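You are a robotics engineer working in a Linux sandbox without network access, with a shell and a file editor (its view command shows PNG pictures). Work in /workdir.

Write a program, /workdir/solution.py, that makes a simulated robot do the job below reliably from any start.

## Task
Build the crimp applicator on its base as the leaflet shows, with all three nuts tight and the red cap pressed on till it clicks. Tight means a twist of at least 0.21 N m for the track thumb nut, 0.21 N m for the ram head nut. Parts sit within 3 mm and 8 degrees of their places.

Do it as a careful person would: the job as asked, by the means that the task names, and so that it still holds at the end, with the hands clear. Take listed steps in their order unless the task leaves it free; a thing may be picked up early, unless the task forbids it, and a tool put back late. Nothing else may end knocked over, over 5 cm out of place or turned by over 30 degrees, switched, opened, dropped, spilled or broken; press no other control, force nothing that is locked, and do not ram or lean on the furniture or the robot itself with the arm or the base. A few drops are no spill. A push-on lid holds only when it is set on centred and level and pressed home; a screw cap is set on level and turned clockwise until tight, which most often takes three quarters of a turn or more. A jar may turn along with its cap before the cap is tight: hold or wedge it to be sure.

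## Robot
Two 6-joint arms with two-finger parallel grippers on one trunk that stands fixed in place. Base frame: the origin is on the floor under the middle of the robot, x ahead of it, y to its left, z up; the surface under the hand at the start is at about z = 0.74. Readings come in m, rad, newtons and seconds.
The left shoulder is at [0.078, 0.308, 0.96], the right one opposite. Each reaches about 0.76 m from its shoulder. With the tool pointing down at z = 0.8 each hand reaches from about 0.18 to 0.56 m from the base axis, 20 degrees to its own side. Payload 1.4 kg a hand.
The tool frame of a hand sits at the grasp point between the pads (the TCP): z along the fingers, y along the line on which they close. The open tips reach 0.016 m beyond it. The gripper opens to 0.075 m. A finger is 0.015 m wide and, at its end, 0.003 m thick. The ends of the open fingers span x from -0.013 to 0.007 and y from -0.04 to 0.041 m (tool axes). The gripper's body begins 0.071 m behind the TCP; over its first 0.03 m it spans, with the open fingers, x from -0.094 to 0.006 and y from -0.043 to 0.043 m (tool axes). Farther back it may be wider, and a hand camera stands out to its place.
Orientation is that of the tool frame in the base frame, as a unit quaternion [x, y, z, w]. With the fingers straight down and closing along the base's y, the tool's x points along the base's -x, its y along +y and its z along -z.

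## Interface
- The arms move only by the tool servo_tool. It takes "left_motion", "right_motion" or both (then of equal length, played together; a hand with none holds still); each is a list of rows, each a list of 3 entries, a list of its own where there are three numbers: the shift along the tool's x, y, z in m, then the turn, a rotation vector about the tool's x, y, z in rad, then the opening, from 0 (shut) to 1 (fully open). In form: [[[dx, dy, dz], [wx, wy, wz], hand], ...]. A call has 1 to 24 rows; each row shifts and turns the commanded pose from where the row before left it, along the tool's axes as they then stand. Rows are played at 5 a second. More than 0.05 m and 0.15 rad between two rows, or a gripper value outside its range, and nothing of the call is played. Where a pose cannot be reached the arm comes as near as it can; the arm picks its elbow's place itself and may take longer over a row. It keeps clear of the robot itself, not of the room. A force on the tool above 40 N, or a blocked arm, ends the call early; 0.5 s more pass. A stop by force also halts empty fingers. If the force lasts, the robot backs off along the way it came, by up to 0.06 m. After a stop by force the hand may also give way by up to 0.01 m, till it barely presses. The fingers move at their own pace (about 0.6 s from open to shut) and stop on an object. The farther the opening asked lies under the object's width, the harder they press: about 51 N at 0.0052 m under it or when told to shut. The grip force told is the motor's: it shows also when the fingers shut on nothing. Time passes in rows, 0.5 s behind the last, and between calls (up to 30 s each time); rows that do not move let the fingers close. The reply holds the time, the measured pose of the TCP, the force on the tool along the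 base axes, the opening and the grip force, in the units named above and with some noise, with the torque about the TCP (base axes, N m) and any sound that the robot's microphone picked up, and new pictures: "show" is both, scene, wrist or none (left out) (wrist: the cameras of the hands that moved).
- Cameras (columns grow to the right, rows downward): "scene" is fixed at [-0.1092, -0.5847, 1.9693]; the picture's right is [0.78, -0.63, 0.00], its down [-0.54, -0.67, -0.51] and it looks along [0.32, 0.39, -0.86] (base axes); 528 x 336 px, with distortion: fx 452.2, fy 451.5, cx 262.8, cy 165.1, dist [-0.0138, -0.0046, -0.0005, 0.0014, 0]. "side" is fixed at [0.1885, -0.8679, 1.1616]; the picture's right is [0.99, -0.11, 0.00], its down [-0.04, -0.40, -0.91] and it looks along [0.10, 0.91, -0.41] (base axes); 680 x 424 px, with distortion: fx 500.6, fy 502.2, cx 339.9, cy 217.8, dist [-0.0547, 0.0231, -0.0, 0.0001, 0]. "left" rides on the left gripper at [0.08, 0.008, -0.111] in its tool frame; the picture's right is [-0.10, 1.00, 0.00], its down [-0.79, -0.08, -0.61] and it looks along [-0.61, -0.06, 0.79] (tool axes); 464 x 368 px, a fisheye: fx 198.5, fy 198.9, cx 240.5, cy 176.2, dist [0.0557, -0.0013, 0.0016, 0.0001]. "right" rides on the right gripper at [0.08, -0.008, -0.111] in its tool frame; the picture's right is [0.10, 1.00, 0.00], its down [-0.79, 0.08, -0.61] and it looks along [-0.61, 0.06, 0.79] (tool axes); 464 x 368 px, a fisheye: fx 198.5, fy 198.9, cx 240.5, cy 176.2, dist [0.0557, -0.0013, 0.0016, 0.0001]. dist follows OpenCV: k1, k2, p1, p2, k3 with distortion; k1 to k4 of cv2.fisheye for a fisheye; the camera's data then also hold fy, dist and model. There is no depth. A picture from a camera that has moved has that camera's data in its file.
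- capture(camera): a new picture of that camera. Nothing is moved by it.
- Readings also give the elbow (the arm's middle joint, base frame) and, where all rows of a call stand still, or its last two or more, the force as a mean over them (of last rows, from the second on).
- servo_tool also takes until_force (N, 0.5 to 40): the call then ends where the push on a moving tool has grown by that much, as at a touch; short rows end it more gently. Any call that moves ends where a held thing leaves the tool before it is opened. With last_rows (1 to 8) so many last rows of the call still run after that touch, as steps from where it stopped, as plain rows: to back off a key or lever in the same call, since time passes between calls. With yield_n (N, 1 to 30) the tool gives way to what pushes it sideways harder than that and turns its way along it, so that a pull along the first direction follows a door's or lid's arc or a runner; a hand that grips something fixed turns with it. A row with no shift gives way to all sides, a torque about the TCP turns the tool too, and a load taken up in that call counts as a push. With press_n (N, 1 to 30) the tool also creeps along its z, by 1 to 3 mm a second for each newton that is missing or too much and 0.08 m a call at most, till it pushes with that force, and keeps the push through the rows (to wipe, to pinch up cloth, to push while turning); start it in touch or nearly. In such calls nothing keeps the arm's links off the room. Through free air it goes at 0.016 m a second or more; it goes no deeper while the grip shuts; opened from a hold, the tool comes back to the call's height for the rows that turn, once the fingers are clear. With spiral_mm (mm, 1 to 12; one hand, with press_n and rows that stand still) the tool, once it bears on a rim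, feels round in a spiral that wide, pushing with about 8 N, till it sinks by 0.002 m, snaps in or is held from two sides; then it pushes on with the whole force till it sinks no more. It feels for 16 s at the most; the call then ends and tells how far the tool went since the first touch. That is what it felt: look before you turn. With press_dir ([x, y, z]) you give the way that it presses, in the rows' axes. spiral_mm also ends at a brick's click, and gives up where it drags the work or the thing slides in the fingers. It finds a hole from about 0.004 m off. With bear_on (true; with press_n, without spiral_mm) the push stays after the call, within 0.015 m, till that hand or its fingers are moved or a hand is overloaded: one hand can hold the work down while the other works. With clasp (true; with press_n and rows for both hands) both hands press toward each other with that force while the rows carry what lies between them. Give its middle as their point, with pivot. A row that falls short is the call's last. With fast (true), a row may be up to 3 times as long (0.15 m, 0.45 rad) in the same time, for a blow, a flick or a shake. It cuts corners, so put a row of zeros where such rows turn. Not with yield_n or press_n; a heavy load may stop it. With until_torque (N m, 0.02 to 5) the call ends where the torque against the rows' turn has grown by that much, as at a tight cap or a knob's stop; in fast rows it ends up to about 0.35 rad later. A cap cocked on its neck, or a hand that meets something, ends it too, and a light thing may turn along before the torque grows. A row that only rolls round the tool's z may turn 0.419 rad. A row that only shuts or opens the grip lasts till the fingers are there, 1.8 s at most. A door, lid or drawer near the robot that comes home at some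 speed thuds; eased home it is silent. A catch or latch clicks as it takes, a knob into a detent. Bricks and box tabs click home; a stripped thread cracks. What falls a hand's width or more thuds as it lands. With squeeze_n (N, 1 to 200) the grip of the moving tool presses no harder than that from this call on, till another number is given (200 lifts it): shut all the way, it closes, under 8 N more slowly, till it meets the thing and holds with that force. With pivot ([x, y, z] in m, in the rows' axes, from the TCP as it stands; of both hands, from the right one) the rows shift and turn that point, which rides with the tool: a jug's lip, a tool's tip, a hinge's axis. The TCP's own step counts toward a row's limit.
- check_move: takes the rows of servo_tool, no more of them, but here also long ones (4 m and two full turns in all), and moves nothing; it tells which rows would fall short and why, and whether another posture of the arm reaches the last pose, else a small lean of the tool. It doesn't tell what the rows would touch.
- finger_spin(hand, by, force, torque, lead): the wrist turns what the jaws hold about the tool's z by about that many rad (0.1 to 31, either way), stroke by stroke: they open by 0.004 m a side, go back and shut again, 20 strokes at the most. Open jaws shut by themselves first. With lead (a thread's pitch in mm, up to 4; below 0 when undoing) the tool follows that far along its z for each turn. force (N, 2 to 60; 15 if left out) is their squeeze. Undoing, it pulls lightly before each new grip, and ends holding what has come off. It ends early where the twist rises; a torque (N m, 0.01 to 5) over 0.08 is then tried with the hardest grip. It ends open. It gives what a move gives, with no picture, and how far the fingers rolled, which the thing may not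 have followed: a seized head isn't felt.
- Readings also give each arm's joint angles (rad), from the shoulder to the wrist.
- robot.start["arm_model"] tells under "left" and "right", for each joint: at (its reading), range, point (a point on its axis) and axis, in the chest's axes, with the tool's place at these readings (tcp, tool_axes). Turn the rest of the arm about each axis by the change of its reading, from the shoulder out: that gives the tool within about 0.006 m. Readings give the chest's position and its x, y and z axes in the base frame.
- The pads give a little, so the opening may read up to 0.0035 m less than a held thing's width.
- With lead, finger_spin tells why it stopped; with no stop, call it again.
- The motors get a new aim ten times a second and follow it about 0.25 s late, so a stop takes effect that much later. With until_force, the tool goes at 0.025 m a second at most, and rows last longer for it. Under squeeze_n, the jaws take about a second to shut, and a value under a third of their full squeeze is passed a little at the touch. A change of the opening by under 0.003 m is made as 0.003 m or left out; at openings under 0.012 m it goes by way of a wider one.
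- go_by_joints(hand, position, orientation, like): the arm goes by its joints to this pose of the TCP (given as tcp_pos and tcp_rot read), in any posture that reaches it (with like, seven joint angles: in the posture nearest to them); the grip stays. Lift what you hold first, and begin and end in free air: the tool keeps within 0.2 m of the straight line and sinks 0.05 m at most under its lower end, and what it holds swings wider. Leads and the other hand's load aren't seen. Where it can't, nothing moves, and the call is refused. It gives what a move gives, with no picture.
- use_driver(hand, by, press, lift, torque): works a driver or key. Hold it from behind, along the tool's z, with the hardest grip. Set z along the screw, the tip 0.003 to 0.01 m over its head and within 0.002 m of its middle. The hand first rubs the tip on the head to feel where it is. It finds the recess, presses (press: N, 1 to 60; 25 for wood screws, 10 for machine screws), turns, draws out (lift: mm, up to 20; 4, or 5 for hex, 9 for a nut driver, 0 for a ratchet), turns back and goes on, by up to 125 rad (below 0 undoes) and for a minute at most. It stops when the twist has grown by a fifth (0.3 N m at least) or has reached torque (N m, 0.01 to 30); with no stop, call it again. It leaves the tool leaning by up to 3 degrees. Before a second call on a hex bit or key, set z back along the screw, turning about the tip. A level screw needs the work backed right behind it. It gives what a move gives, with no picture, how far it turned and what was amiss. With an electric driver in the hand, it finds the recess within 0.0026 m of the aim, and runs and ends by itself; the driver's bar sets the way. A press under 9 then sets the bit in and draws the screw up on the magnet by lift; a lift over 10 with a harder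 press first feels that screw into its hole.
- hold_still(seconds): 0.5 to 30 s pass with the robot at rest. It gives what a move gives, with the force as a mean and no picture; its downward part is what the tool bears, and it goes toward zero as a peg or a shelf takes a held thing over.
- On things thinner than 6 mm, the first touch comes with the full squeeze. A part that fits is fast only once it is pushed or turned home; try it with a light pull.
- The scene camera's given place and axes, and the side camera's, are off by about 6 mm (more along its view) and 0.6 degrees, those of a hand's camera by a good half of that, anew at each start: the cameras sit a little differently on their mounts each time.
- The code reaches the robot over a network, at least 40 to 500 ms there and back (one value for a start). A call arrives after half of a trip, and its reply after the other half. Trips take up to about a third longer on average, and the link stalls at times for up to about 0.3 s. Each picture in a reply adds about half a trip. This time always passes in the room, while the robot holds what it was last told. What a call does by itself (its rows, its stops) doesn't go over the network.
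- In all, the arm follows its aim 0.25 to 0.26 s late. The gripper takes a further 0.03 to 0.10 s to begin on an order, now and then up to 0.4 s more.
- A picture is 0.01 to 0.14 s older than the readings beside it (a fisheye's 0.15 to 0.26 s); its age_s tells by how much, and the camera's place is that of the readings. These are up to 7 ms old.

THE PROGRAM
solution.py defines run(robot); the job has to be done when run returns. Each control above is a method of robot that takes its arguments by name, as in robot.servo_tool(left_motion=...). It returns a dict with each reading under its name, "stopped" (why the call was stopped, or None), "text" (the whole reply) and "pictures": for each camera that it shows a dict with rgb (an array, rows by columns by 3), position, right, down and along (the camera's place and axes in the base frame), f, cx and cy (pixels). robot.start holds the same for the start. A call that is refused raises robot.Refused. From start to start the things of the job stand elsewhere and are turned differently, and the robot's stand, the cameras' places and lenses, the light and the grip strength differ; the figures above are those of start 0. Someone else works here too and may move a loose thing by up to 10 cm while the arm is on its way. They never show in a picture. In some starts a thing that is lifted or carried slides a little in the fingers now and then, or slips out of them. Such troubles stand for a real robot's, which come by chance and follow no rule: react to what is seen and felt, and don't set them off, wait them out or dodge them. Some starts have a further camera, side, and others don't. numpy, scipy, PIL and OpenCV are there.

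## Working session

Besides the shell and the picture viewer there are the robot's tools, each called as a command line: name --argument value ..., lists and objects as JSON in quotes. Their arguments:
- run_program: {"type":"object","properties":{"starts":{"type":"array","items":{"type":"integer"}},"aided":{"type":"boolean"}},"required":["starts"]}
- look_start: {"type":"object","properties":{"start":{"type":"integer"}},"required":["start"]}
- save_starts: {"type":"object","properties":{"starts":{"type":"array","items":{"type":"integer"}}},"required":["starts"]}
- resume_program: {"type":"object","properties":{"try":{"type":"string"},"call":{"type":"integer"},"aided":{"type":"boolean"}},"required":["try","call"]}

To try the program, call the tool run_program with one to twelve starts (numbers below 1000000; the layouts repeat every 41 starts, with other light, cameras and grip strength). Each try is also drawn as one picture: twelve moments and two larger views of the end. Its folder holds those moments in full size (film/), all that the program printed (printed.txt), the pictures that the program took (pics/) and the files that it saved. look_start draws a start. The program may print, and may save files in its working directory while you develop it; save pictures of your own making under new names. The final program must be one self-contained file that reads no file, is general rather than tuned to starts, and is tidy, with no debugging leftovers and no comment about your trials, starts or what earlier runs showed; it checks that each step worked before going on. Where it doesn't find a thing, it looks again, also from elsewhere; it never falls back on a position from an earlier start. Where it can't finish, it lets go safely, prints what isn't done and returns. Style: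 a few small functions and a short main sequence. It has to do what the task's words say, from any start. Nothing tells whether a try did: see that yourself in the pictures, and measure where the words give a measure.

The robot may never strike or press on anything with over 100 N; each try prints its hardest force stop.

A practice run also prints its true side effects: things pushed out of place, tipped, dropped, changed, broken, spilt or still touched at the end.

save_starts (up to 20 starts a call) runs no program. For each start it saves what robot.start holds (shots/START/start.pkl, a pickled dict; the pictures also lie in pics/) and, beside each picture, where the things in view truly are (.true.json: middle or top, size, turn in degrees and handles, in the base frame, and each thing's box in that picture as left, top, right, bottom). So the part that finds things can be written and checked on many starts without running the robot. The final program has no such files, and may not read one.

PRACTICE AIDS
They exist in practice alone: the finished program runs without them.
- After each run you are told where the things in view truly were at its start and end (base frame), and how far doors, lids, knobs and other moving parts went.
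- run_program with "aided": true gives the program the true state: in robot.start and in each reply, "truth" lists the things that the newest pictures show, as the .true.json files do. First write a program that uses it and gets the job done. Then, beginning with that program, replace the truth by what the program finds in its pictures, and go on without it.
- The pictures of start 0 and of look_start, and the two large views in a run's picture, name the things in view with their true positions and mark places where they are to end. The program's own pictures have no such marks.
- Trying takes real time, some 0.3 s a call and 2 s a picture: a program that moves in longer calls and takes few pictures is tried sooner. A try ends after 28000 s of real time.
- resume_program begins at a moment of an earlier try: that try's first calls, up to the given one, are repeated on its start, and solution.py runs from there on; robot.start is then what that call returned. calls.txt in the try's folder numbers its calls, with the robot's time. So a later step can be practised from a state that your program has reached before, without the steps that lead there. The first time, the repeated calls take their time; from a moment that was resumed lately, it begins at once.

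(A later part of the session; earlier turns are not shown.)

```bash
cd /workdir; cat src/e_arm.py src/f_calibrate.py
```

```text
# ---------------------------------------------------------------- one arm

FRICTION = np.array([0.17, 0.8, 0.33, 0.22, 0.25, 0.2]) * DEG
STIFFNESS = np.array([80.0, 80, 80, 20, 12, 10])
BACKLASH = 0.16 * DEG
SHOULDER = np.array([0, 1, 0, 0, 0, 0])
PARKED = np.array([0, 0.1, 1.62, 1.42, 0, 0])
# Doubts about an arm's joint zeros, sag, backlash, stand and camera mount.
TUNING_DOUBT = np.r_[spread(0, 3)[3:], spread(0, 3)[3:], np.array([0.01, 0.1, 0.15, 0.6, 0.6, 0.01]) * DEG,
                     np.array([0.2, 0.04, 0.04, 0.04, 0.04, 0.1]) * DEG, spread(3, 0.7), spread(3.5, 0.4)]


class Arm:
    def __init__(self, robot, side):
        self.robot, self.side, self.sign = robot, side, {"right": 1, "left": -1}[side]
        self.tuning, self.slack, self.droop = np.zeros(30), np.zeros(6), np.zeros(6)
        self.joints, self.grip, self.load, self.stop = None, 1.0, None, ""
        self.read(robot.start)
        self.aim = forward(self.sign, self.joints)
        self.told_mount = inverse(self.aim) @ camera_pose(robot.start["pictures"][side])
        self.sight = View(robot.start["pictures"][side], self.told_mount)

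    def read(self, reply):
        """Takes in a reply; the joint angles are sharpened with the finer reading of the hand's pose."""
        self.reply = reply
        angles = np.array(reply[self.side + "_joint angles"])[[0, 1, 3, 4, 5, 6]] - [0, 0, 0, 0, np.pi / 2, 0]
        joints = angles * [self.sign, 1, 1, 1, self.sign, self.sign]
        told = pose(reply[self.side + "_tcp_pos"], Rotation.from_quat(reply[self.side + "_tcp_rot"]).as_matrix())
        noise = np.r_[spread(0.1, 0.07), np.full(6, 0.04 * DEG)]
        rates = np.vstack([jacobian(self.sign, joints), np.eye(6)]) / noise[:, None]
        errors = np.r_[gap(told, forward(self.sign, joints)), np.zeros(6)] / noise
        self.pass_through(joints + np.linalg.lstsq(rates, errors, rcond=None)[0])
        self.width, self.force = reply[self.side + "_width"], np.array(reply[self.side + "_wrist_force"])
        self.twist = reply[self.side + "_ft_torque"][2]
        self.sounds = " ".join(line for line in reply["text"].split("\n") if line.startswith("heard"))

    def pass_through(self, joints):
        if self.joints is not None:
            self.slack = np.clip(self.slack + (joints - self.joints) / BACKLASH, -1, 1)
        self.joints = joints

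    def errors(self, joints, slack, tuning):
        return tuning[:6] + tuning[6:12] * weight_levers(self.sign, joints) - tuning[12:18] * slack

    def stand(self, tuning):
        foot = pose(shoulder(self.sign))
        return nudged(foot, tuning[18:24]) @ inverse(foot)

    def hand_at(self, joints, slack=0.0, tuning=None):
        """Where the hand truly is when the motors read these angles."""
        tuning = self.tuning if tuning is None else tuning
        return self.stand(tuning) @ forward(self.sign, joints + self.errors(joints, slack, tuning))

    def joints_for(self, hands):
        true = backward(self.sign, inverse(self.stand(self.tuning)) @ hands)
        joints = true
        for _ in range(3):
            joints = true - self.errors(joints, 0.0, self.tuning)
        return joints

    @property
    def hand(self):
        return self.hand_at(self.joints, self.slack)

    @property
    def mount(self):
        return nudged(self.told_mount, self.tuning[24:])

    def would_see(self, hands, points):
        """For each pose of the open hand and each point: whether the camera would have it in its picture."""
        local, sight = carry(inverse(hands), points).reshape(-1, 3), self.sight.moved(self.mount)
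        shown = sight.within(sight.project(local), 12)
        shown[shown] = ~hidden(sight.eye, local[shown], hand_shape(75).planes, -3 * MM)
        return shown.reshape(len(hands), -1)

    def body(self):
        """The hand and what it holds, as things in the room."""
        things = [(hand_with_camera(round(self.width / MM)), self.hand)]
        return things + [(self.load.shape, self.hand @ self.load.in_hand)] if self.load else things

    def zones(self):
        return [(LINK_ZONE, at) for at in links(self.sign, self.joints)] + [(HAND_ZONE, self.hand)]

    def look(self):
        """A picture from the hand's camera, taken again if the arm had not come to rest."""
        for _ in range(4):
            before, reply = self.joints, self.robot.capture(camera=self.side)
            self.read(reply)
            if np.abs(self.joints - before).max() < 0.2 * DEG:
                break
            note("  not at rest", (self.joints - before) / DEG)
            self.read(self.robot.hold_still(seconds=0.5))
        picture = reply["pictures"][self.side]
        record(self, reply)
        riders = [(hand_shape(round(self.width / MM)), self.hand)]
        if self.load:
            riders.append((self.load.shape, self.hand @ self.load.in_hand))
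        return View(picture, self.hand @ self.mount, riders)

    def send(self, aims, grip=None, rest=2, **options):
        """Plays the motor aims as rows, with one grip for all or one for each. Returns whether all were played."""
        targets = list(forward(self.sign, np.reshape(aims, (-1, 6))))
        grips = np.clip(np.broadcast_to(self.grip if grip is None else grip, max(len(targets), 1)), 0, 1).tolist()
        limits = np.array([0.048, 0.145]) * (3 if options.get("fast") else 1)
        last, rows, self.grip = self.aim, [], grips[-1]
        for target, opening in zip(targets, grips):
            start, way = last, gap(target, last)
            count = int((norm(way.reshape(2, 3)) / limits).max()) + 1
            for i in range(count):
                following = nudged(start, way * (i + 1) / count)
                last, step = following, gap(inverse(last) @ following, np.eye(4)).round(7)
                rows.append([step[:3].tolist(), step[3:].tolist(), opening])
        rows += [[[0, 0, 0], [0, 0, 0], self.grip]] * rest
        for first in range(0, len(rows), 24):
            reply = self.robot.servo_tool(**{self.side + "_motion": rows[first:first + 24]}, **options)
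            if reply["stopped"] or "short" in reply["text"]:
                note("stopped:", reply["stopped"], [line for line in reply["text"].split("\n") if "short" in line])
                self.read(reply)
                self.anchor()
                self.stop = reply["stopped"] or ""
                return False
        self.aim, self.reply = last, reply
        return True

    def anchor(self, aim=None):
        """Aims the motors at a pose near by, or at where the arm is, so that the commanded pose is known again."""
        self.aim = forward(self.sign, self.aim_for(self.joints)) if aim is None else aim
        like = np.insert(self.joints * [self.sign, 1, 1, 1, self.sign, self.sign] + [0, 0, 0, 0, np.pi / 2, 0], 2, 0)
        self.read(self.robot.go_by_joints(hand=self.side, position=self.aim[:3, 3].tolist(), like=like.tolist(),
                                          orientation=Rotation.from_matrix(self.aim[:3, :3]).as_quat().tolist()))

    def follow(self, path, grip=None, rest=2, free=True, push=0.0):
        """Moves through the joint angles of the path, with the aims leading by the joints' friction."""
        aims, last, way = [], self.joints, np.zeros(6)
        for joints in path:
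            moving = np.abs(joints - last) > 0.03 * DEG
            way, last = np.where(moving, np.sign(joints - last), way), np.where(moving, joints, last)
            aims.append(self.aim_for(joints) + way * FRICTION)
        if not self.send(np.array(aims) + push, grip, rest):
            raise Trouble(f"the {self.side} arm was stopped")
        for joints in path[:-1]:
            self.pass_through(joints)
        self.read(self.reply)
        if free:
            self.droop = np.clip(self.droop + 0.4 * (path[-1] - self.joints), -1.5 * DEG, 1.5 * DEG)

    def strain(self, joints, force):
        """How far the aims must lead the joints for the hand to bear on something with this force."""
        return jacobian(self.sign, joints)[:3].T @ force / STIFFNESS

    def aim_for(self, joints):
        """The aims that hold the joints at these angles against the weight of the arm and its load."""
        return joints + self.droop + (self.strain(joints, self.load.kind.weight * UP) if self.load else 0)

    def bear(self, joints, force, shake=0):
        """Pushes toward the posture with the force, shaking the joints loose so many times."""
        lead = self.strain(joints, force)
        aim = self.aim_for(joints) + lead + FRICTION * SHOULDER * np.sign(lead)
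        signs = np.array([(1, 0, 1, -1, 1, 1), (1, 0, -1, 1, -1, -1), (-1, 0, -1, 1, -1, 1), (-1, 0, 1, -1, 1, -1)] * shake)
        if not self.send([aim, *(aim + signs.reshape(-1, 6) * (2 * FRICTION + 0.3 * DEG)), aim], rest=1):
            raise Trouble(f"the {self.side} arm was stopped")
        self.read(self.reply)

    def straight(self, start, goal, pace):
        """The joint angles along a straight line of the hand."""
        step = gap(goal, start)
        count = int(max(norm(step[:3]) / pace, norm(step[3:]) / 0.12)) + 1
        path = self.joints_for(nudged(start, np.arange(1, count + 1)[:, None] / count * step))
        if joint_room(path).min() < -0.04:
            raise Trouble(f"the {self.side} arm can't go straight there")
        return path

    def glide(self, goal, pace=10 * MM, **options):
        self.follow(self.straight(self.hand_at(self.joints), goal, pace), **options)

    def open_to(self, width, rest=3, **options):
        self.send([], width / OPENING, rest, **options)
        self.read(self.reply)

    def bulk(self, joints, things, width=None, limit=15 * MM):
        """How far the hand and its load stay from the things in these postures."""
        hands = self.hand_at(joints)
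        room = clearance(hand_with_camera(round((width or self.width) / MM)), hands, things, limit)
        if self.load:
            room = np.minimum(room, clearance(self.load.shape, hands @ self.load.in_hand, things, limit))
        return room

    def between(self, start, goal, pace):
        hands = forward(self.sign, np.linspace(start, goal, 9))
        steps = gap(hands[1:], hands[:-1])
        count = max(8 * norm(steps[:, :3]).max() / pace, 8 * norm(steps[:, 3:]).max() / 0.13, np.abs(goal - start).max() / 0.11)
        return np.linspace(start, goal, int(count) + 2)[1:]

    def exits(self, joints):
        """Postures over this one: straight up if that is in reach, else by raising the shoulder."""
        heights = np.array([0.03, 0.06, 0.1, 0.14, 0.2])
        over = self.joints_for(raised(self.hand_at(joints), heights))
        lifted = np.clip(joints + heights[:, None] / 0.45 * [0, -1, 0, 1, 0, 0], JOINT_LOW, JOINT_HIGH)
        return np.where(joint_room(over)[:, None] > 0.02, over, lifted)

    def route(self, goal, things, width):
        """The shortest chain of postures that leads clear of the things."""
        hubs = [PARKED + [swing * self.sign, 0, 0, 0, 0, 0] for swing in (-0.5, 0, 0.45)]
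        stops = np.array([self.joints, goal, *self.exits(self.joints), *self.exits(goal), *hubs])
        places = self.hand_at(stops)[:, :3, 3]
        lengths = norm(places[:, None] - places) + 0.05 * norm(stops[:, None] - stops) + 0.01
        end_rooms, clear = self.bulk(stops[:2], things, width) - 1.5 * MM, set()
        while True:
            before, chain = dijkstra(lengths, indices=1, return_predecessors=True)[1], [0]
            if before[0] < 0:
                raise Trouble(f"the {self.side} arm finds no clear way")
            while chain[-1] != 1:
                chain.append(before[chain[-1]])
            for a, b in sorted(set(zip(chain, chain[1:])) - clear):
                leg = self.between(stops[a], stops[b], 12 * MM)
                from_ends = norm(self.hand_at(leg)[:, None, :3, 3] - places[:2])
                needed = np.minimum(14 * MM, (end_rooms + 0.15 * np.maximum(from_ends - 0.03, 0)).min(1))
                if (self.bulk(leg, things, width) < needed).any():
                    lengths[a, b] = lengths[b, a] = np.inf
                    break
                clear.add((a, b))
            else:
                return stops[chain]

    def travel(self, goal, things, width=None):
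        """Goes to the posture by a way that stays clear of the things."""
        if joint_room(goal) < -0.02:
            raise Trouble(f"the {self.side} arm can't reach there")
        stops, path = self.route(goal, things, max(self.width, width or 0)), []
        for a, b in zip(stops, stops[1:]):
            path += [*self.between(a, b, 0.03), b]
        self.follow(path, None if width is None else width / OPENING, rest=1)


# ---------------------------------------------------------------- finding the base and tuning the arms on it

def top_view(view, xs, ys, height):
    """The picture laid flat on a level plane, rows along x; NaN where the plane is not seen."""
    points = np.stack(np.broadcast_arrays(xs[:, None], ys, height), -1)
    pixels = view.project(points)
    shown = view.within(pixels)
    shown[shown] = ~hidden(view.eye, points[shown], placed_planes(view.riders), -4 * MM)
    return np.where(shown[..., None], sample(view.image, pixels), np.nan)


def patches(views, shape, tint, low, high):
    """Poses at which the pictures show a patch of the tint like the shape's plate, the likeliest first."""
    cell = 4 * MM
    xs, ys = (np.arange(a, b, cell) for a, b in zip(low, high))
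    greys = np.log(np.array([top_view(view, xs, ys, TABLE_Z + shape.corners[0][:, 2].max()) for view in views]) + 5) @ tint
    counts = np.isfinite(greys).sum(0)
    grey = np.nansum(greys, 0) / np.maximum(counts, 1)
    grey = np.where(counts, np.clip(grey - np.median(grey[counts > 0]), -0.1, 0.6), 0).astype(np.float32)
    grid = np.stack(np.meshgrid(*[np.arange(-55, 56) * cell] * 2, indexing="ij"), -1)
    found = []
    for yaw in np.arange(-30, 31, 3) * DEG:
        local = grid @ turn("z", yaw)[:2, :2]
        outside = [np.maximum(local - each.max(0)[:2], each.min(0)[:2] - local).max(-1) for each in shape.corners]
        inner = (outside[0] < 0) & np.all([each > 8 * MM for each in outside[1:]], 0)
        outer = (outside[0] > 0) & (outside[0] < 25 * MM)
        scores = cv2.filter2D(grey, -1, inner / inner.sum() - 0.7 * outer / outer.sum(), borderType=cv2.BORDER_CONSTANT)
        i, j = np.unravel_index(scores.argmax(), scores.shape)
        found.append((scores.max(), shift(xs[i], ys[j], TABLE_Z) @ turn("z", yaw)))
    return [at for _, at in sorted(found, key=lambda item: -item[0])[:6]]


def fit_base(view, guesses, radius, others=()):
    doubt = spread(15, 4)
    fits = [fit(BASE, view.slid(BASE, guess, radius, others), [view], doubt, others, WIDE, view_error=spread(0.02, 0.01))
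            for guess in guesses]
    best = max(fits, key=lambda found: found.support)
    return fit(BASE, best.at, [view], doubt, others, MEDIUM, view_error=spread(0.2, 0.07))


def tuning_postures(arm, base, things, count):
    """Postures, as unlike each other as can be, from which the camera has a good view of the base."""
    hands = lookouts(arm.sign)
    keep = (norm((hands @ arm.mount)[:, :3, 3] - base[:3, 3]) < 0.32) & (hands[:, 2, 3] > TABLE_Z + 0.15)
    hands = hands[keep & (hands[:, 2, 2] < -0.6) & (arm.sign * (hands[:, 1, 3] - base[1, 3]) < 0.08)][:1500]
    hands = hands[carry(hands, hand_with_camera(75).vertices)[..., 2].min(1) > TABLE_Z + 0.135]
    joints = arm.joints_for(hands[arm.would_see(hands, carry(base, BASE.points[::25])).mean(1) > 0.85])
    joints = joints[(joint_room(joints) > 0.03) & (arm.bulk(joints, things) >= 15 * MM)]
    chosen = [arm.joints]
    for _ in range(min(count, len(joints))):
        apart = norm((joints[:, None] - chosen) * [2, 2, 1.5, 1, 1.5, 0.6]).min(1)
        chosen.append(joints[apart.argmax()])
    note("tuning from", len(joints))
    return shortest_tour(chosen[0], chosen[1:])


def shortest_tour(start, postures):
    tour = [start]
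    while postures:
        tour.append(postures.pop(int(np.argmin(norm(np.array(postures) - tour[-1])))))
    return tour[1:]


def root(information):
    values, vectors = np.linalg.eigh((information + information.T) / 2)
    return (vectors * np.sqrt(np.maximum(values, 0))).T


def tune(sightings, fingers, base):
    """Sets the arms' tunings so that all their sightings agree on one level base. Returns it and the misses."""
    arms = [arm for arm in sightings if sightings[arm]]
    data = [[np.array(column) for column in zip(*sightings[arm])] for arm in arms]

    def level_base(values):
        return nudged(base, [values[0], values[1], 0, 0, 0, values[2]])

    def misses(values):
        for arm, tuning, (joints, slack, seen, _) in zip(arms, values[3:].reshape(-1, 30), data):
            cameras = arm.hand_at(joints, slack, tuning) @ nudged(arm.told_mount, tuning[24:])
            yield gap(cameras @ seen, level_base(values))

    def residuals(values):
        parts = [values[:3]]
        for arm, tuning, miss, (*_, weights) in zip(arms, values[3:].reshape(-1, 30), misses(values), data):
            parts += [tuning / TUNING_DOUBT, (weights @ miss[..., None]).ravel()]
            if arm in fingers:
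                seen, weight = fingers[arm]
                parts.append(weight @ gap(nudged(arm.told_mount, tuning[24:]) @ seen, np.eye(4)))
        return np.concatenate(parts)

    values = least_squares(residuals, np.concatenate([np.zeros(3)] + [arm.tuning for arm in arms]), loss="soft_l1",
                           f_scale=2, x_scale=np.r_[0.01, 0.01, 0.02, np.tile(TUNING_DOUBT, len(arms))], ftol=1e-4).x
    for arm, tuning in zip(arms, values[3:].reshape(-1, 30)):
        arm.tuning = tuning
    return level_base(values), np.vstack(list(misses(values)))


def fit_fingers(arm, views):
    """The hand's pose in the camera's frame, from its fingers' edges, and how firmly they tell it."""
    shape, copies = hand_shape(75), [view.moved(arm.mount) for view in views]
    starts = [view.slid(shape, np.eye(4), 16, twists=(0,)) for view in copies[:3]]
    found = max((fit(shape, np.eye(4), copies, spread(3.5, 0.5), (), WIDE, start, spread(0.02, 0.01)) for start in starts),
                key=lambda found: found.support)
    note(arm.side, "fingers", gap(found.at, np.eye(4)) * 1e3, found.support)
    blur = inverse(np.eye(6) + found.information * spread(0.3, 0.2) ** 2) @ found.information
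    return inverse(arm.mount) @ found.at, root(blur)


def park(arm, things):
    goal = PARKED + [-0.45 * arm.sign, 0, 0, 0, 0, 0]
    if norm(arm.joints - goal) > 0.1:
        arm.travel(goal, things)


def lookout(arm, step=0):
    """A posture high over the middle of the table, from which the camera looks for the base."""
    hand = shift(0.38 + 0.03 * step, -0.07 * arm.sign, 0.95) @ turn("z", 0.3 * arm.sign * step) @ turn("y", -20 * DEG)
    return arm.joints_for(hand @ FINGERS_DOWN)


def search_base(arm, things, others=()):
    for step in (0, 1, -1, 2):
        arm.travel(lookout(arm, step), things)
        view = arm.look()
        found = fit_base(view, patches([view], BASE, (0, 0, -1), (0.22, -0.36), (0.8, 0.4)), 14, others)
        note("search", found.support, found.count, found.at[:3, 3])
        if found.support > GOOD_BASE:
            return view, found
    raise Trouble("the base is not to be seen")


GOOD_BASE = 0.25


def calibrate(arms):
    """Tunes both arms on the base and returns its pose; starts afresh if the base is moved meanwhile."""
    room = [(TABLE, shift(z=TABLE_Z)), (TRUNK, np.eye(4))]
    for arm in arms:
        arm.anchor()
        park(arm, room)
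    for _ in range(4):
        sightings, fingers, base = {arm: [] for arm in arms}, {}, None
        for arm, count in ((arms[0], 9), (arms[1], 9), (arms[0], 0)):
            view, found = search_base(arm, room)
            base = shift(*found.at[:2, 3], TABLE_Z) @ turn("z", heading(found.at)) if base is None else base
            things, views = room + [(BASE, base), (LEAFLET, base)], []
            for joints in [None] + tuning_postures(arm, base, things, count):
                if joints is not None:
                    arm.travel(joints, things)
                    view = arm.look()
                    found = fit_base(view, [base], 20 if len(views) < 5 else 8)
                note(arm.side, round(found.support, 2), found.count, gap(found.at, base) * 1e3)
                views.append(view)
                if found.support > GOOD_BASE:
                    sightings[arm].append((arm.joints, arm.slack, inverse(view.at) @ found.at, root(found.information)))
                    if len(views) == 3:
                        fingers[arm] = fit_fingers(arm, views)
                    base, misses = tune(sightings, fingers, base)
            park(arm, things)
        note("misses", misses * 1e3, *[arm.tuning.reshape(5, 6) * [[1 / DEG], [1 / DEG], [1 / DEG], [1e3], [1e3]] for arm in arms], sep="\n")
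        if min(len(seen) for seen in sightings.values()) >= 8 and norm(misses[:, :3]).max() < 2.5 * MM:
            return base
    raise Trouble("the arms could not be tuned on the base")
```

```bash
cd /workdir; cat src/g_bench.py src/h_finding.py src/i_planning.py
```

```text
# ---------------------------------------------------------------- what is known of the bench

@dataclass(eq=False)
class Part:
    kind: Kind
    at: np.ndarray = None       # where it lies loose
    in_hand: np.ndarray = None  # where it is in the hand that holds it
    merit: float = 0.0          # how well the pictures showed it there

    @property
    def shape(self):
        return self.kind.shape

    @property
    def centre(self):
        return self.kind.centre(self.at)


class Bench:
    def __init__(self, arms, base):
        self.arms, self.base, self.first_base = arms, base, base
        self.boards = [base @ LEFT_PLACE, base @ RIGHT_PLACE]
        self.loose, self.seated = [], {}

    def floor(self):
        return [(TABLE, shift(z=TABLE_Z)), (LEFT_BOARD, self.boards[0]), (RIGHT_BOARD, self.boards[1])]

    def applicator(self, without=None):
        return [(BASE, self.base)] + [(step.kind.shape, self.base @ seat) for step, seat in self.seated.items() if step is not without]

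    def see_base(self, view):
        """The base's pose as this view has it."""
        found = fit(BASE, self.base, [view], spread(2, 0.5), self.applicator()[1:], MEDIUM, view_error=spread(0.02, 0.01))
        note("  base", round(found.support, 2), found.count, mmdeg(gap(found.at, self.base)))
        return found.at

    def things(self, without=None):
        """Everything that stands on the table and the boards."""
        fixed = [(TRUNK, np.eye(4)), (LEAFLET, self.first_base), (NEIGHBOURS, self.first_base), (HOLDERS, self.boards[1])]
        return fixed + self.applicator(without) + [(part.shape, part.at) for part in self.loose if part is not without]

    def other(self, arm):
        return self.arms[arm is self.arms[0]]

    def obstacles(self, arm, without=None):
        return self.floor() + self.things(without) + self.other(arm).zones()


# ---------------------------------------------------------------- finding the boards and the loose parts

SURVEY_ERROR = spread(1.2, 0.4)
CELL = np.array([1.6, 1.6, 3.0]) * MM
# Colours beside the boards', as logarithms of red to green, blue to green and green; and how far they stray.
SHADES = np.array([(1, -1, 0), (0, -1, 1), (0, 1, 0)], np.float32).T
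TABLE_SHADE = np.array([-0.09, 0.07, -0.24])
COLOURS = {"gold": ((0.19, -0.8, -0.1), (0.1, 0.35, 0.8)), "orange": ((0.44, -0.48, -0.4), (0.15, 0.2, 0.7)),
           "red": ((0.95, 0.05, -0.9), (0.35, 0.18, 0.7)), "black": ((0.02, 0, -1.1), (0.07, 0.07, 0.42)),
           "silver": ((-0.013, 0.04, 0), (0.03, 0.022, 0.55))}


def find_board(views, board, usual, others):
    low, high = usual[:2, 3] - 0.27, usual[:2, 3] + 0.27
    fits = [fit(board, guess, views, spread((8, 8, 0.1), (0.05, 0.05, 3)), others, WIDE, view_error=SURVEY_ERROR)
            for guess in patches(views, board, (1, 0, 0), low, high)[:3]]
    return max(fits, key=lambda found: found.support)


def floor_heights(bench, points):
    """How high over the table the boards and the base's plate are under these points."""
    heights = np.zeros(points.shape[:-1])
    for shape, at in bench.floor()[1:] + [(BASE, bench.base)]:
        inside = (np.abs(carry(inverse(at), points)[..., :2]) < shape.bounds[1, :2]).all(-1)
        heights[inside] = shape.corners[0][:, 2].max()
    return heights


class Evidence:
    """A view with, for each pixel, how far it sees and how like each of the colours it is."""

    def __init__(self, bench, view, screens):
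        self.view, self.depths = view, view.depths(screens)
        shades = np.log(cv2.GaussianBlur(view.image, (0, 0), 0.7) + 3) @ SHADES
        shades -= self.colour_cast(bench, shades)
        self.colours = np.dstack([np.exp(-0.5 * norm((shades - mean) / stray) ** 3) for mean, stray in COLOURS.values()])

    def colour_cast(self, bench, shades):
        spots = carry(bench.first_base, np.mgrid[-0.21:0.15:0.008, -0.44:0.44:0.008, 0:1].reshape(3, -1).T)
        heights = floor_heights(bench, spots)
        pixels, weights = self.weigh((spots + heights[:, None] * UP)[None])
        seen = (weights[0] > 0.2 * weights.max()) & (heights < 10 * MM)
        return np.median(sample(shades, pixels)[0][seen] - (heights[seen, None] == 0) * TABLE_SHADE, 0) if seen.any() else 0

    def weigh(self, points):
        pixels, distances = self.view.project(points), norm(points - self.view.eye)
        return pixels, (sample(self.depths, pixels) > distances) * np.minimum(0.3 / distances, 1.3) ** 3


class Volume:
    """What the views agree on at each point of a box over the table: colours and level edges."""

    def __init__(self, bench, evidence, low, high):
        self.low = low
        grid = low + np.moveaxis(np.indices(np.ceil((high - low) / CELL).astype(int)), 0, -1) * CELL
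        self.spots, self.size = grid[:, :, 0], np.array(grid.shape[:3])
        self.floor = TABLE_Z + floor_heights(bench, self.spots)
        edges, weights = np.zeros(self.size, np.complex64), np.full(self.size, 0.5, np.float32)
        colours = np.zeros((*self.size, len(COLOURS)), np.float32)
        for each, layer in itertools.product(evidence, range(self.size[2])):
            ends = np.clip((each.view.eye - low + [[-0.3], [0.3]]) / CELL, 0, self.size).astype(int)
            window = slice(*ends[:, 0]), slice(*ends[:, 1]), layer
            if grid[window].size:
                pixels, weight = each.weigh(grid[window])
                weight, flat = cv2.erode(weight, np.ones((3, 3))), sample(each.view.image, pixels)
                slopes = (cv2.Sobel(flat, -1, 0, 1) + 1j * cv2.Sobel(flat, -1, 1, 0)) / 8
                strength = norm(slopes) + 1e-3
                edges[window] -= weight * (slopes ** 2).sum(-1) / (strength * (strength + 12))
                colours[window] += weight[..., None] * sample(each.colours, pixels)
                weights[window] += weight
        edges /= weights
        self.edges = edges - gaussian_filter(edges, (3, 3, 0))
        self.colours = dict(zip(COLOURS, np.moveaxis(colours / weights[..., None], -1, 0).copy()))

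    def read(self, values, points):
        cells = np.clip(((points - self.low) / CELL + 0.5).astype(np.int32), 0, self.size - 1)
        return values[tuple(np.moveaxis(cells, -1, 0)[:values.ndim])]

    def merits(self, look, poses):
        """How well each pose explains the pictures: the colour inside the part but not round it, and its edges."""
        poses = poses.astype(np.float32)
        ways = look.tangents @ (poses[:, 0, :3] + 1j * poses[:, 1, :3]).T
        edges = (self.read(self.edges, carry(poses, look.edges)) * ways.T.conj() ** 2).real.mean(1)
        return self.read(self.colours[look.colour], carry(poses, look.points)) @ look.signs + 1.5 * edges

    def dropped(self, look, poses):
        """The poses, lowered or raised till the part touches what is under it."""
        feet = carry(poses, look.feet)
        return raised(poses, (self.read(self.floor, feet) - feet[..., 2]).max(1))


@dataclass
class Look:
    """How a part shows from above, as points in its own frame."""
    colour: str
    points: np.ndarray  # just inside and just outside it
    signs: np.ndarray
    edges: np.ndarray
    tangents: np.ndarray
    feet: np.ndarray


@lru_cache(None)
def look_of(kind, rest):
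    """The look of a part that lies in one of its ways, or, with None, of what stands out of its holder."""
    shape, rng = kind.shape, np.random.default_rng(0)
    up = (UPRIGHT if rest is None else kind.rests[rest])[2, :3]
    bottom, sky = (shape.vertices @ up).min(), shape.bounds.mean(0) + up
    low, high = (0.45 * shape.bounds[1, 2], 1) if rest is None else (bottom + 2 * MM, bottom + 45 * MM)
    points = rng.uniform(shape.bounds[0] - 5 * MM, shape.bounds[1] + 5 * MM, (20000, 3))
    points = points[(points @ up > low) & (points @ up < high)]
    depths = np.min([(points @ planes[:, :3].T + planes[:, 3]).max(1) for planes, colour in zip(shape.planes, shape.colours) if colour], 0)
    inside = points[(depths < -0.7 * MM) & (depths > -3 * MM)][:70]
    outside = points[(depths > 2 * MM) & (depths < 4.5 * MM) & ~hidden(sky, points, shape.planes)][:80]
    edges, tangents = shape.outline(sky)
    shown = ~hidden(sky, edges, shape.planes) & (np.abs(tangents @ up) < 0.7) & (edges @ up > low) & (edges @ up < high)
    shown = rng.permutation(np.flatnonzero(shown))[:70]
    feet = shape.probes[np.argsort(shape.probes @ up)[:len(shape.probes) // 2]]
    signs = np.r_[np.full(len(inside), 1 / len(inside)), np.full(len(outside), -1 / len(outside))]
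    arrays = np.vstack([inside, outside]), signs, edges[shown], tangents[shown], feet[::1 + len(feet) // 60]
    return Look(shape.colours[0], *[array.astype(np.float32) for array in arrays])


def rough_poses(volume, kind, rest, allowed, count):
    """The best level poses of a part that lies so, well apart from each other."""
    look, lying, stride = look_of(kind, rest), kind.resting(np.zeros(3), kind.rests[rest]), 1 + int(kind.size / 0.035)
    inside = carry(lying, look.points[look.signs > 0])
    heart = inside[norm(inside - inside.mean(0)).argmin()] * [1, 1, 0]
    spots = volume.spots[::stride, ::stride][(allowed & (volume.colours[look.colour][:, :, :12].max(2) > 0.35))[::stride, ::stride]]
    merits, poses = [], []
    for yaw in [0] if kind.is_round and abs(lying[2, 2]) > 0.9 else np.arange(0, 360, 22.5 / stride ** 0.8) * DEG:
        level = pose(spots) @ turn("z", yaw) @ pose(-heart) @ lying
        poses.append(raised(level, volume.read(volume.floor, kind.centre(level)) - TABLE_Z))
        merits.append(volume.merits(look, poses[-1]))
    poses, chosen = np.vstack(poses)[np.argsort(-np.concatenate(merits))], []
    marks = kind.centre(poses) if kind.size < 0.07 else carry(poses, kind.shape.bounds).reshape(-1, 6) / 2
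    while len(poses) and len(chosen) < count:
        chosen.append(poses[0])
        apart = norm(marks - marks[0]) > 12 * MM
        poses, marks = poses[apart], marks[apart]
    return chosen


def polished(volume, kind, rest, at):
    """The merit of the best pose round about, in which the part may also lean, and that pose."""
    look, rng, middle = look_of(kind, rest), np.random.default_rng(0), pose(kind.shape.bounds.mean(0))
    doubt = spread((2.5, 2.5, 0), np.array([1, 1, 0.7]) * min(18, 1.0 / kind.size))
    steps = rng.normal(size=(500, 6)) * doubt
    for number in range(5):
        steps[30::3, 3:5] = 0
        leaning = nudged(nudged(at @ middle, steps * [1, 1, 1, 0, 0, 1]), steps * [0, 0, 0, 1, 1, 0])
        poses = volume.dropped(look, leaning @ inverse(middle))
        merits = volume.merits(look, poses)
        best = np.argsort(15 * kind.centre(poses)[:, 2] - merits)[:25]
        steps = np.tile(steps[best], (12, 1))
        steps[25:] += rng.normal(size=(275, 6)) * doubt * 0.5 ** (1 + number / 2)
    return merits[best[0]], poses[best[0]]


def candidates(bench, evidence, volume, kind, allowed, count):
    """Merits and poses in which the views may show a part of this kind."""
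    found = [polished(volume, kind, rest, at) for rest in range(len(kind.rests))
             for at in rough_poses(volume, kind, rest, allowed, count)]
    home = bench.boards[1] @ HOMES[kind] if kind in HOMES else None
    if home is not None and volume.read(allowed, kind.centre(home)):
        corners = carry(home, kind.shape.vertices)
        tall = Volume(bench, evidence, corners.min(0) - 15 * MM, corners.max(0) + 15 * MM)
        about = nudged(home, np.random.default_rng(0).normal(size=(200, 6)) * spread((1.5, 1.5, 0.5), 0.5))
        found.append((tall.merits(look_of(kind, None), about).max() + 0.15, home))
    return found


def hypotheses(bench, views, parts, radius, count):
    """Merits, kinds and poses for the parts, within the radius of where they were last thought to be."""
    screens = bench.applicator() + [(HOLDERS, bench.boards[1])] + [(part.shape, part.at) for part in bench.loose if part not in parts]
    evidence = [Evidence(bench, view, screens) for view in views]
    centres, margin = np.array([part.centre for part in parts]), radius + max(part.kind.size for part in parts) / 2 + 8 * MM
    table = bench.first_base[:3, 3] + [(-0.29, -0.6, 0), (0.2, 0.58, 0.054)]
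    volume = Volume(bench, evidence, np.maximum(centres.min(0) - margin, table[0]), np.minimum(centres.max(0) + margin + UP, table[1]))
    local, found = carry(inverse(bench.first_base), volume.spots), []
    for kind in dict.fromkeys(part.kind for part in parts):
        near = np.any([norm((volume.spots - part.centre)[..., :2]) < radius + kind.size / 8 for part in parts if part.kind is kind], 0)
        allowed = near & (local[..., 0] > -0.258) & (local[..., 0] < 0.165) & (local[..., 1] > -0.51)
        found += [(merit, kind, at) for merit, at in candidates(bench, evidence, volume, kind, allowed, count)]
    return sorted(found, key=lambda each: -each[0])


def cuts_in(bench, kind, at, parts):
    """Whether a part in this pose would be inside the parts, the applicator or, but for its own, a holder."""
    things = bench.applicator() + [(part.shape, part.at) for part in parts]
    if kind not in HOMES or norm(gap(at, bench.boards[1] @ HOMES[kind])[:3]) > 5 * MM:
        things.append((HOLDERS, bench.boards[1]))
    return clearance(kind.shape, at[None], things, MM)[0] < -3.8 * MM


def locate(bench, views, parts, radius):
    """Gives each part the best place that the views show for it, and its merit; 0 where there is none."""
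    settled = [part for part in bench.loose if part not in parts]
    found, sought = hypotheses(bench, views, parts, radius, 5), list(parts)
    for part in parts:
        part.merit = 0
    for merit, kind, at in found:
        alike = [part for part in sought if part.kind is kind]
        if alike and merit > 0.3 and not cuts_in(bench, kind, at, settled):
            part = min(alike, key=lambda part: norm(part.centre - kind.centre(at)))
            part.at, part.merit = at, merit
            sought.remove(part)
            settled.append(part)


# ---------------------------------------------------------------- choosing grasps, and where to set a part down between them

TILTS = np.arange(48) * 7.5 * DEG
DEPTHS, DEPTH_COSTS = np.array([1.5, 3.5, 6.0]) * MM, np.array([1.6, 0.5, 0.0])
BACK_OFF = np.array([0, 8, 18, 32]) * MM
TAKING_SLACK, LEAVING_SLACK = 10 * MM, 5 * MM
HOVER = 14
REGRASP_COST = 4.0


@lru_cache(None)
def grasps(kind):
    """The hand's poses on a part, their widths and costs; grasps that differ only in tilt follow each other."""
    hands, widths, costs = [], [], []
    for point, axis, width, own in kind.pinches:
        sides = [0] if len(kind.alike) > 1 and kind is not LEVER else [0, np.pi]
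        for side, (depth, cost) in itertools.product(sides, zip(DEPTHS, DEPTH_COSTS)):
            frame = pose(np.array(point) * MM) @ turn("z", side + {"x": np.pi / 2, "y": 0}[axis]) @ FINGERS_DOWN
            poses = frame @ turn("y", TILTS) @ shift(z=depth - FINGER_TIP)
            cuts = clearance(hand_with_camera(round(width) + 8), poses, [(kind.shape, np.eye(4))]) < 2.4 * MM
            hands.append(poses)
            widths.append(np.full(len(poses), width * MM))
            costs.append(np.where(cuts, np.inf, cost + own))
    return np.vstack(hands), np.concatenate(widths), np.concatenate(costs)


def posture_costs(arm, hands, lift):
    """How awkward it is for the arm to hold its hand like this, and higher by the lift; inf where it can't."""
    room = np.minimum(joint_room(arm.joints_for(hands)), joint_room(arm.joints_for(raised(hands, lift))) + 0.02)
    lean = np.arccos(np.clip(-hands[:, 2, 2], -1, 1))
    return np.where(room > 0.04, 0.1 / np.maximum(room, 0.04) + (lean / (35 * DEG)) ** 2, np.inf)


def squeeze_costs(hands, width, floor, things, lift):
    """How cramped it is for the hand to come and go there; inf where it does not fit."""
    shape = hand_with_camera(round(width / MM))
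    costs = np.where(clearance(shape, hands, floor[1:], 4 * MM) > 0.7 * MM, 0.0, np.inf)
    beside = np.full(len(hands), 9 * MM)
    for moved in [hands @ shift(z=-way) for way in BACK_OFF] + [raised(hands, lift * share) for share in (0.3, 1)]:
        some = np.flatnonzero(np.isfinite(costs) & (beside > -1.5 * MM))
        beside[some] = np.minimum(beside[some], clearance(shape, moved[some], things, 9 * MM))
    return np.where(beside > -1.5 * MM, costs + ((9 * MM - beside) / (4 * MM)) ** 2.5, np.inf)


def above(level, kind, at, slack):
    """For each grasp and each of the part's like poses: whether the hand points down and stays over the level."""
    holds, widths, own = grasps(kind)
    hands = at @ kind.alike @ holds[:, None]
    fine = np.isfinite(own)[:, None] & (hands[..., 2, 2] < -0.2)
    for width in np.unique(widths):
        some = fine & (widths == width)[:, None]
        heights = hands[some][:, 2, :3] @ hand_with_camera(round((width + slack) / MM)).vertices.T
        fine[some] = heights.min(1) + hands[some][:, 2, 3] > level + 0.7 * MM
    return fine


class Station:
    """A pose of a part, and what it costs each arm to hold it there by each grasp in each of its like poses."""

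    def __init__(self, bench, kind, at, things, slack, lift, fine=None):
        self.bench, self.kind, self.at, self.things, self.slack, self.lift = bench, kind, at, things, slack, lift
        self.rows = np.argwhere(above(TABLE_Z, kind, at, slack) if fine is None else fine)
        self.hands = at @ kind.alike[self.rows[:, 1]] @ grasps(kind)[0][self.rows[:, 0]]
        self.postures = np.array([posture_costs(arm, self.hands, lift) for arm in bench.arms])
        self.squeezes, self.checked = np.zeros(len(self.rows)), np.zeros(len(grasps(kind)[0]), bool)
        self.update()

    def update(self):
        self.costs = np.full((2, len(self.checked), len(self.kind.alike)), np.inf, np.float32)
        self.costs[:, self.rows[:, 0], self.rows[:, 1]] = self.postures + self.squeezes
        self.least = self.costs.min(2)

    def check(self, grasp):
        """Adds what the things round about cost to this grasp and its neighbours in tilt. Tells if that was news."""
        if self.checked[grasp]:
            return False
        family = np.arange(len(self.checked)) // 12 == grasp // 12
        some = family[self.rows[:, 0]] & np.isfinite(self.postures).any(0)
        width = grasps(self.kind)[1][grasp] + self.slack
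        self.squeezes[some] = squeeze_costs(self.hands[some], width, self.bench.floor(), self.things, self.lift)
        self.checked |= family
        self.update()
        return True

    def like(self, arm, grasp):
        return self.kind.alike[self.costs[arm, grasp].argmin()]


def free_spots(bench, part):
    """Level places with room round them: the best in the middle, on the left and on the right."""
    front = bench.first_base[0, 3] - 0.21
    spots = np.array([(x, y, TABLE_Z) for x in np.arange(front + 0.05, 0.5, 0.015) for y in np.arange(-0.42, 0.43, 0.015)])
    size = norm(np.ptp(part.shape.bounds, axis=0)) / 2
    level = np.ones(len(spots), bool)
    for board, at in bench.floor()[1:]:
        outside = (np.abs(carry(inverse(at), spots)[:, :2]) - board.bounds[1, :2]).max(1)
        spots[outside < 0, 2] += BOARD_TOP * MM
        level &= np.abs(outside) > size + 12 * MM
    probes = np.vstack([carry(at, shape.probes) for shape, at in bench.things(part)[1:]])
    room = cKDTree(probes[probes[:, 2] < TABLE_Z + 0.08, :2]).query(spots[:, :2])[0] - size
    spots, room = spots[level & (room > 12 * MM)], room[level & (room > 12 * MM)]
    wishes = [(0.33, 0.0), (0.38, 0.23), (0.38, -0.23), (0.46, 0.33), (0.46, -0.33)]
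    best = {(0.4 * norm(spots[:, :2] - wish) - np.minimum(room, 0.06)).argmin() for wish in wishes if len(spots)}
    return spots[sorted(best)]


def stopovers(bench, part):
    """The poses in which the part may be set down."""
    kind, things, stations = part.kind, bench.things(part), []
    for rest in kind.rests:
        level = abs(rest[2, 2]) > 0.9
        if kind.is_round and not level and len(kind.alike) > len(ROUND):
            continue
        yaws = ROUND[:1] if kind.is_round and level else ROUND[:12] if level and kind.alike is HALVES else ROUND
        fine = above(0, kind, kind.resting(np.zeros(3), rest), TAKING_SLACK)
        for spot, yaw in itertools.product(free_spots(bench, part), yaws):
            stations.append(Station(bench, kind, kind.resting(spot, yaw @ rest), things, TAKING_SLACK, 30 * MM, fine))
    return stations


@dataclass
class Move:
    """An arm takes a part by the hold and brings it to its seat with a spin, or else to a stopover."""
    arm: Arm
    hold: np.ndarray
    width: float
    cost: float
    spin: np.ndarray
    stopover: np.ndarray = None


def cheapest_chain(stations, own):
    """The cheapest legs (from, to, arm, grasp) from the first station to the second, and their cost."""
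    least = np.array([station.least for station in stations]).reshape(len(stations), -1)
    to_go, legs = np.full(len(stations), np.inf), {}
    to_go[1] = 0
    for _ in range(4 if len(stations) > 2 else 1):
        arrivals = least + to_go[:, None]
        arrivals[0], arrivals[2:] = np.inf, arrivals[2:] + REGRASP_COST
        totals = least + arrivals.min(0) + np.tile(own, 2)
        for start in np.flatnonzero(totals.min(1) < to_go - 1e-6):
            best = totals[start].argmin()
            legs[start], to_go[start] = (start, arrivals[:, best].argmin(), *divmod(best, len(own))), totals[start, best]
    chain = [legs[0]] if 0 in legs else []
    while chain and chain[-1][1] != 1:
        chain.append(legs[chain[-1][1]])
    return chain, to_go[0]


def plan(bench, part, step):
    """The first move of the best way to get the part to its place."""
    kind, things = part.kind, bench.things(part)
    holds, widths, own = grasps(kind)
    part.at = kind.squared(part.at)
    travel = (step.entry + HOVER - step.place[2]) * MM
    stations = [Station(bench, kind, part.at, things, TAKING_SLACK, kind.lift * MM),
                Station(bench, kind, raised(bench.base @ step.seat, 2 * MM), things, LEAVING_SLACK, travel)]
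    while True:
        chain, cost = cheapest_chain(stations, own)
        if any([stations[end].check(grasp) for *ends, _, grasp in chain for end in ends]):
            continue
        if len(stations) > 2 or cost < REGRASP_COST + 3 or not (more := stopovers(bench, part)):
            break
        stations += more
    if not chain:
        raise Trouble(f"no grasp takes the {kind.name} to its place")
    note("plan", kind.name, "%.1f" % cost, [(bench.arms[a].side, g // 144, g // 48 % 3, (g % 48 * 7.5 + 180) % 360 - 180, stations[e].at[:3, 3].round(2).tolist(), stations[e].at[2, :3].round(1).tolist()) for _, e, a, g in np.array(chain).tolist()])
    _, end, arm, grasp = chain[0]
    like = stations[0].like(arm, grasp)
    spin = stations[end].like(arm, grasp) @ inverse(like)
    return Move(bench.arms[arm], like @ holds[grasp], widths[grasp], cost, spin, None if end == 1 else stations[end].at @ spin)
```

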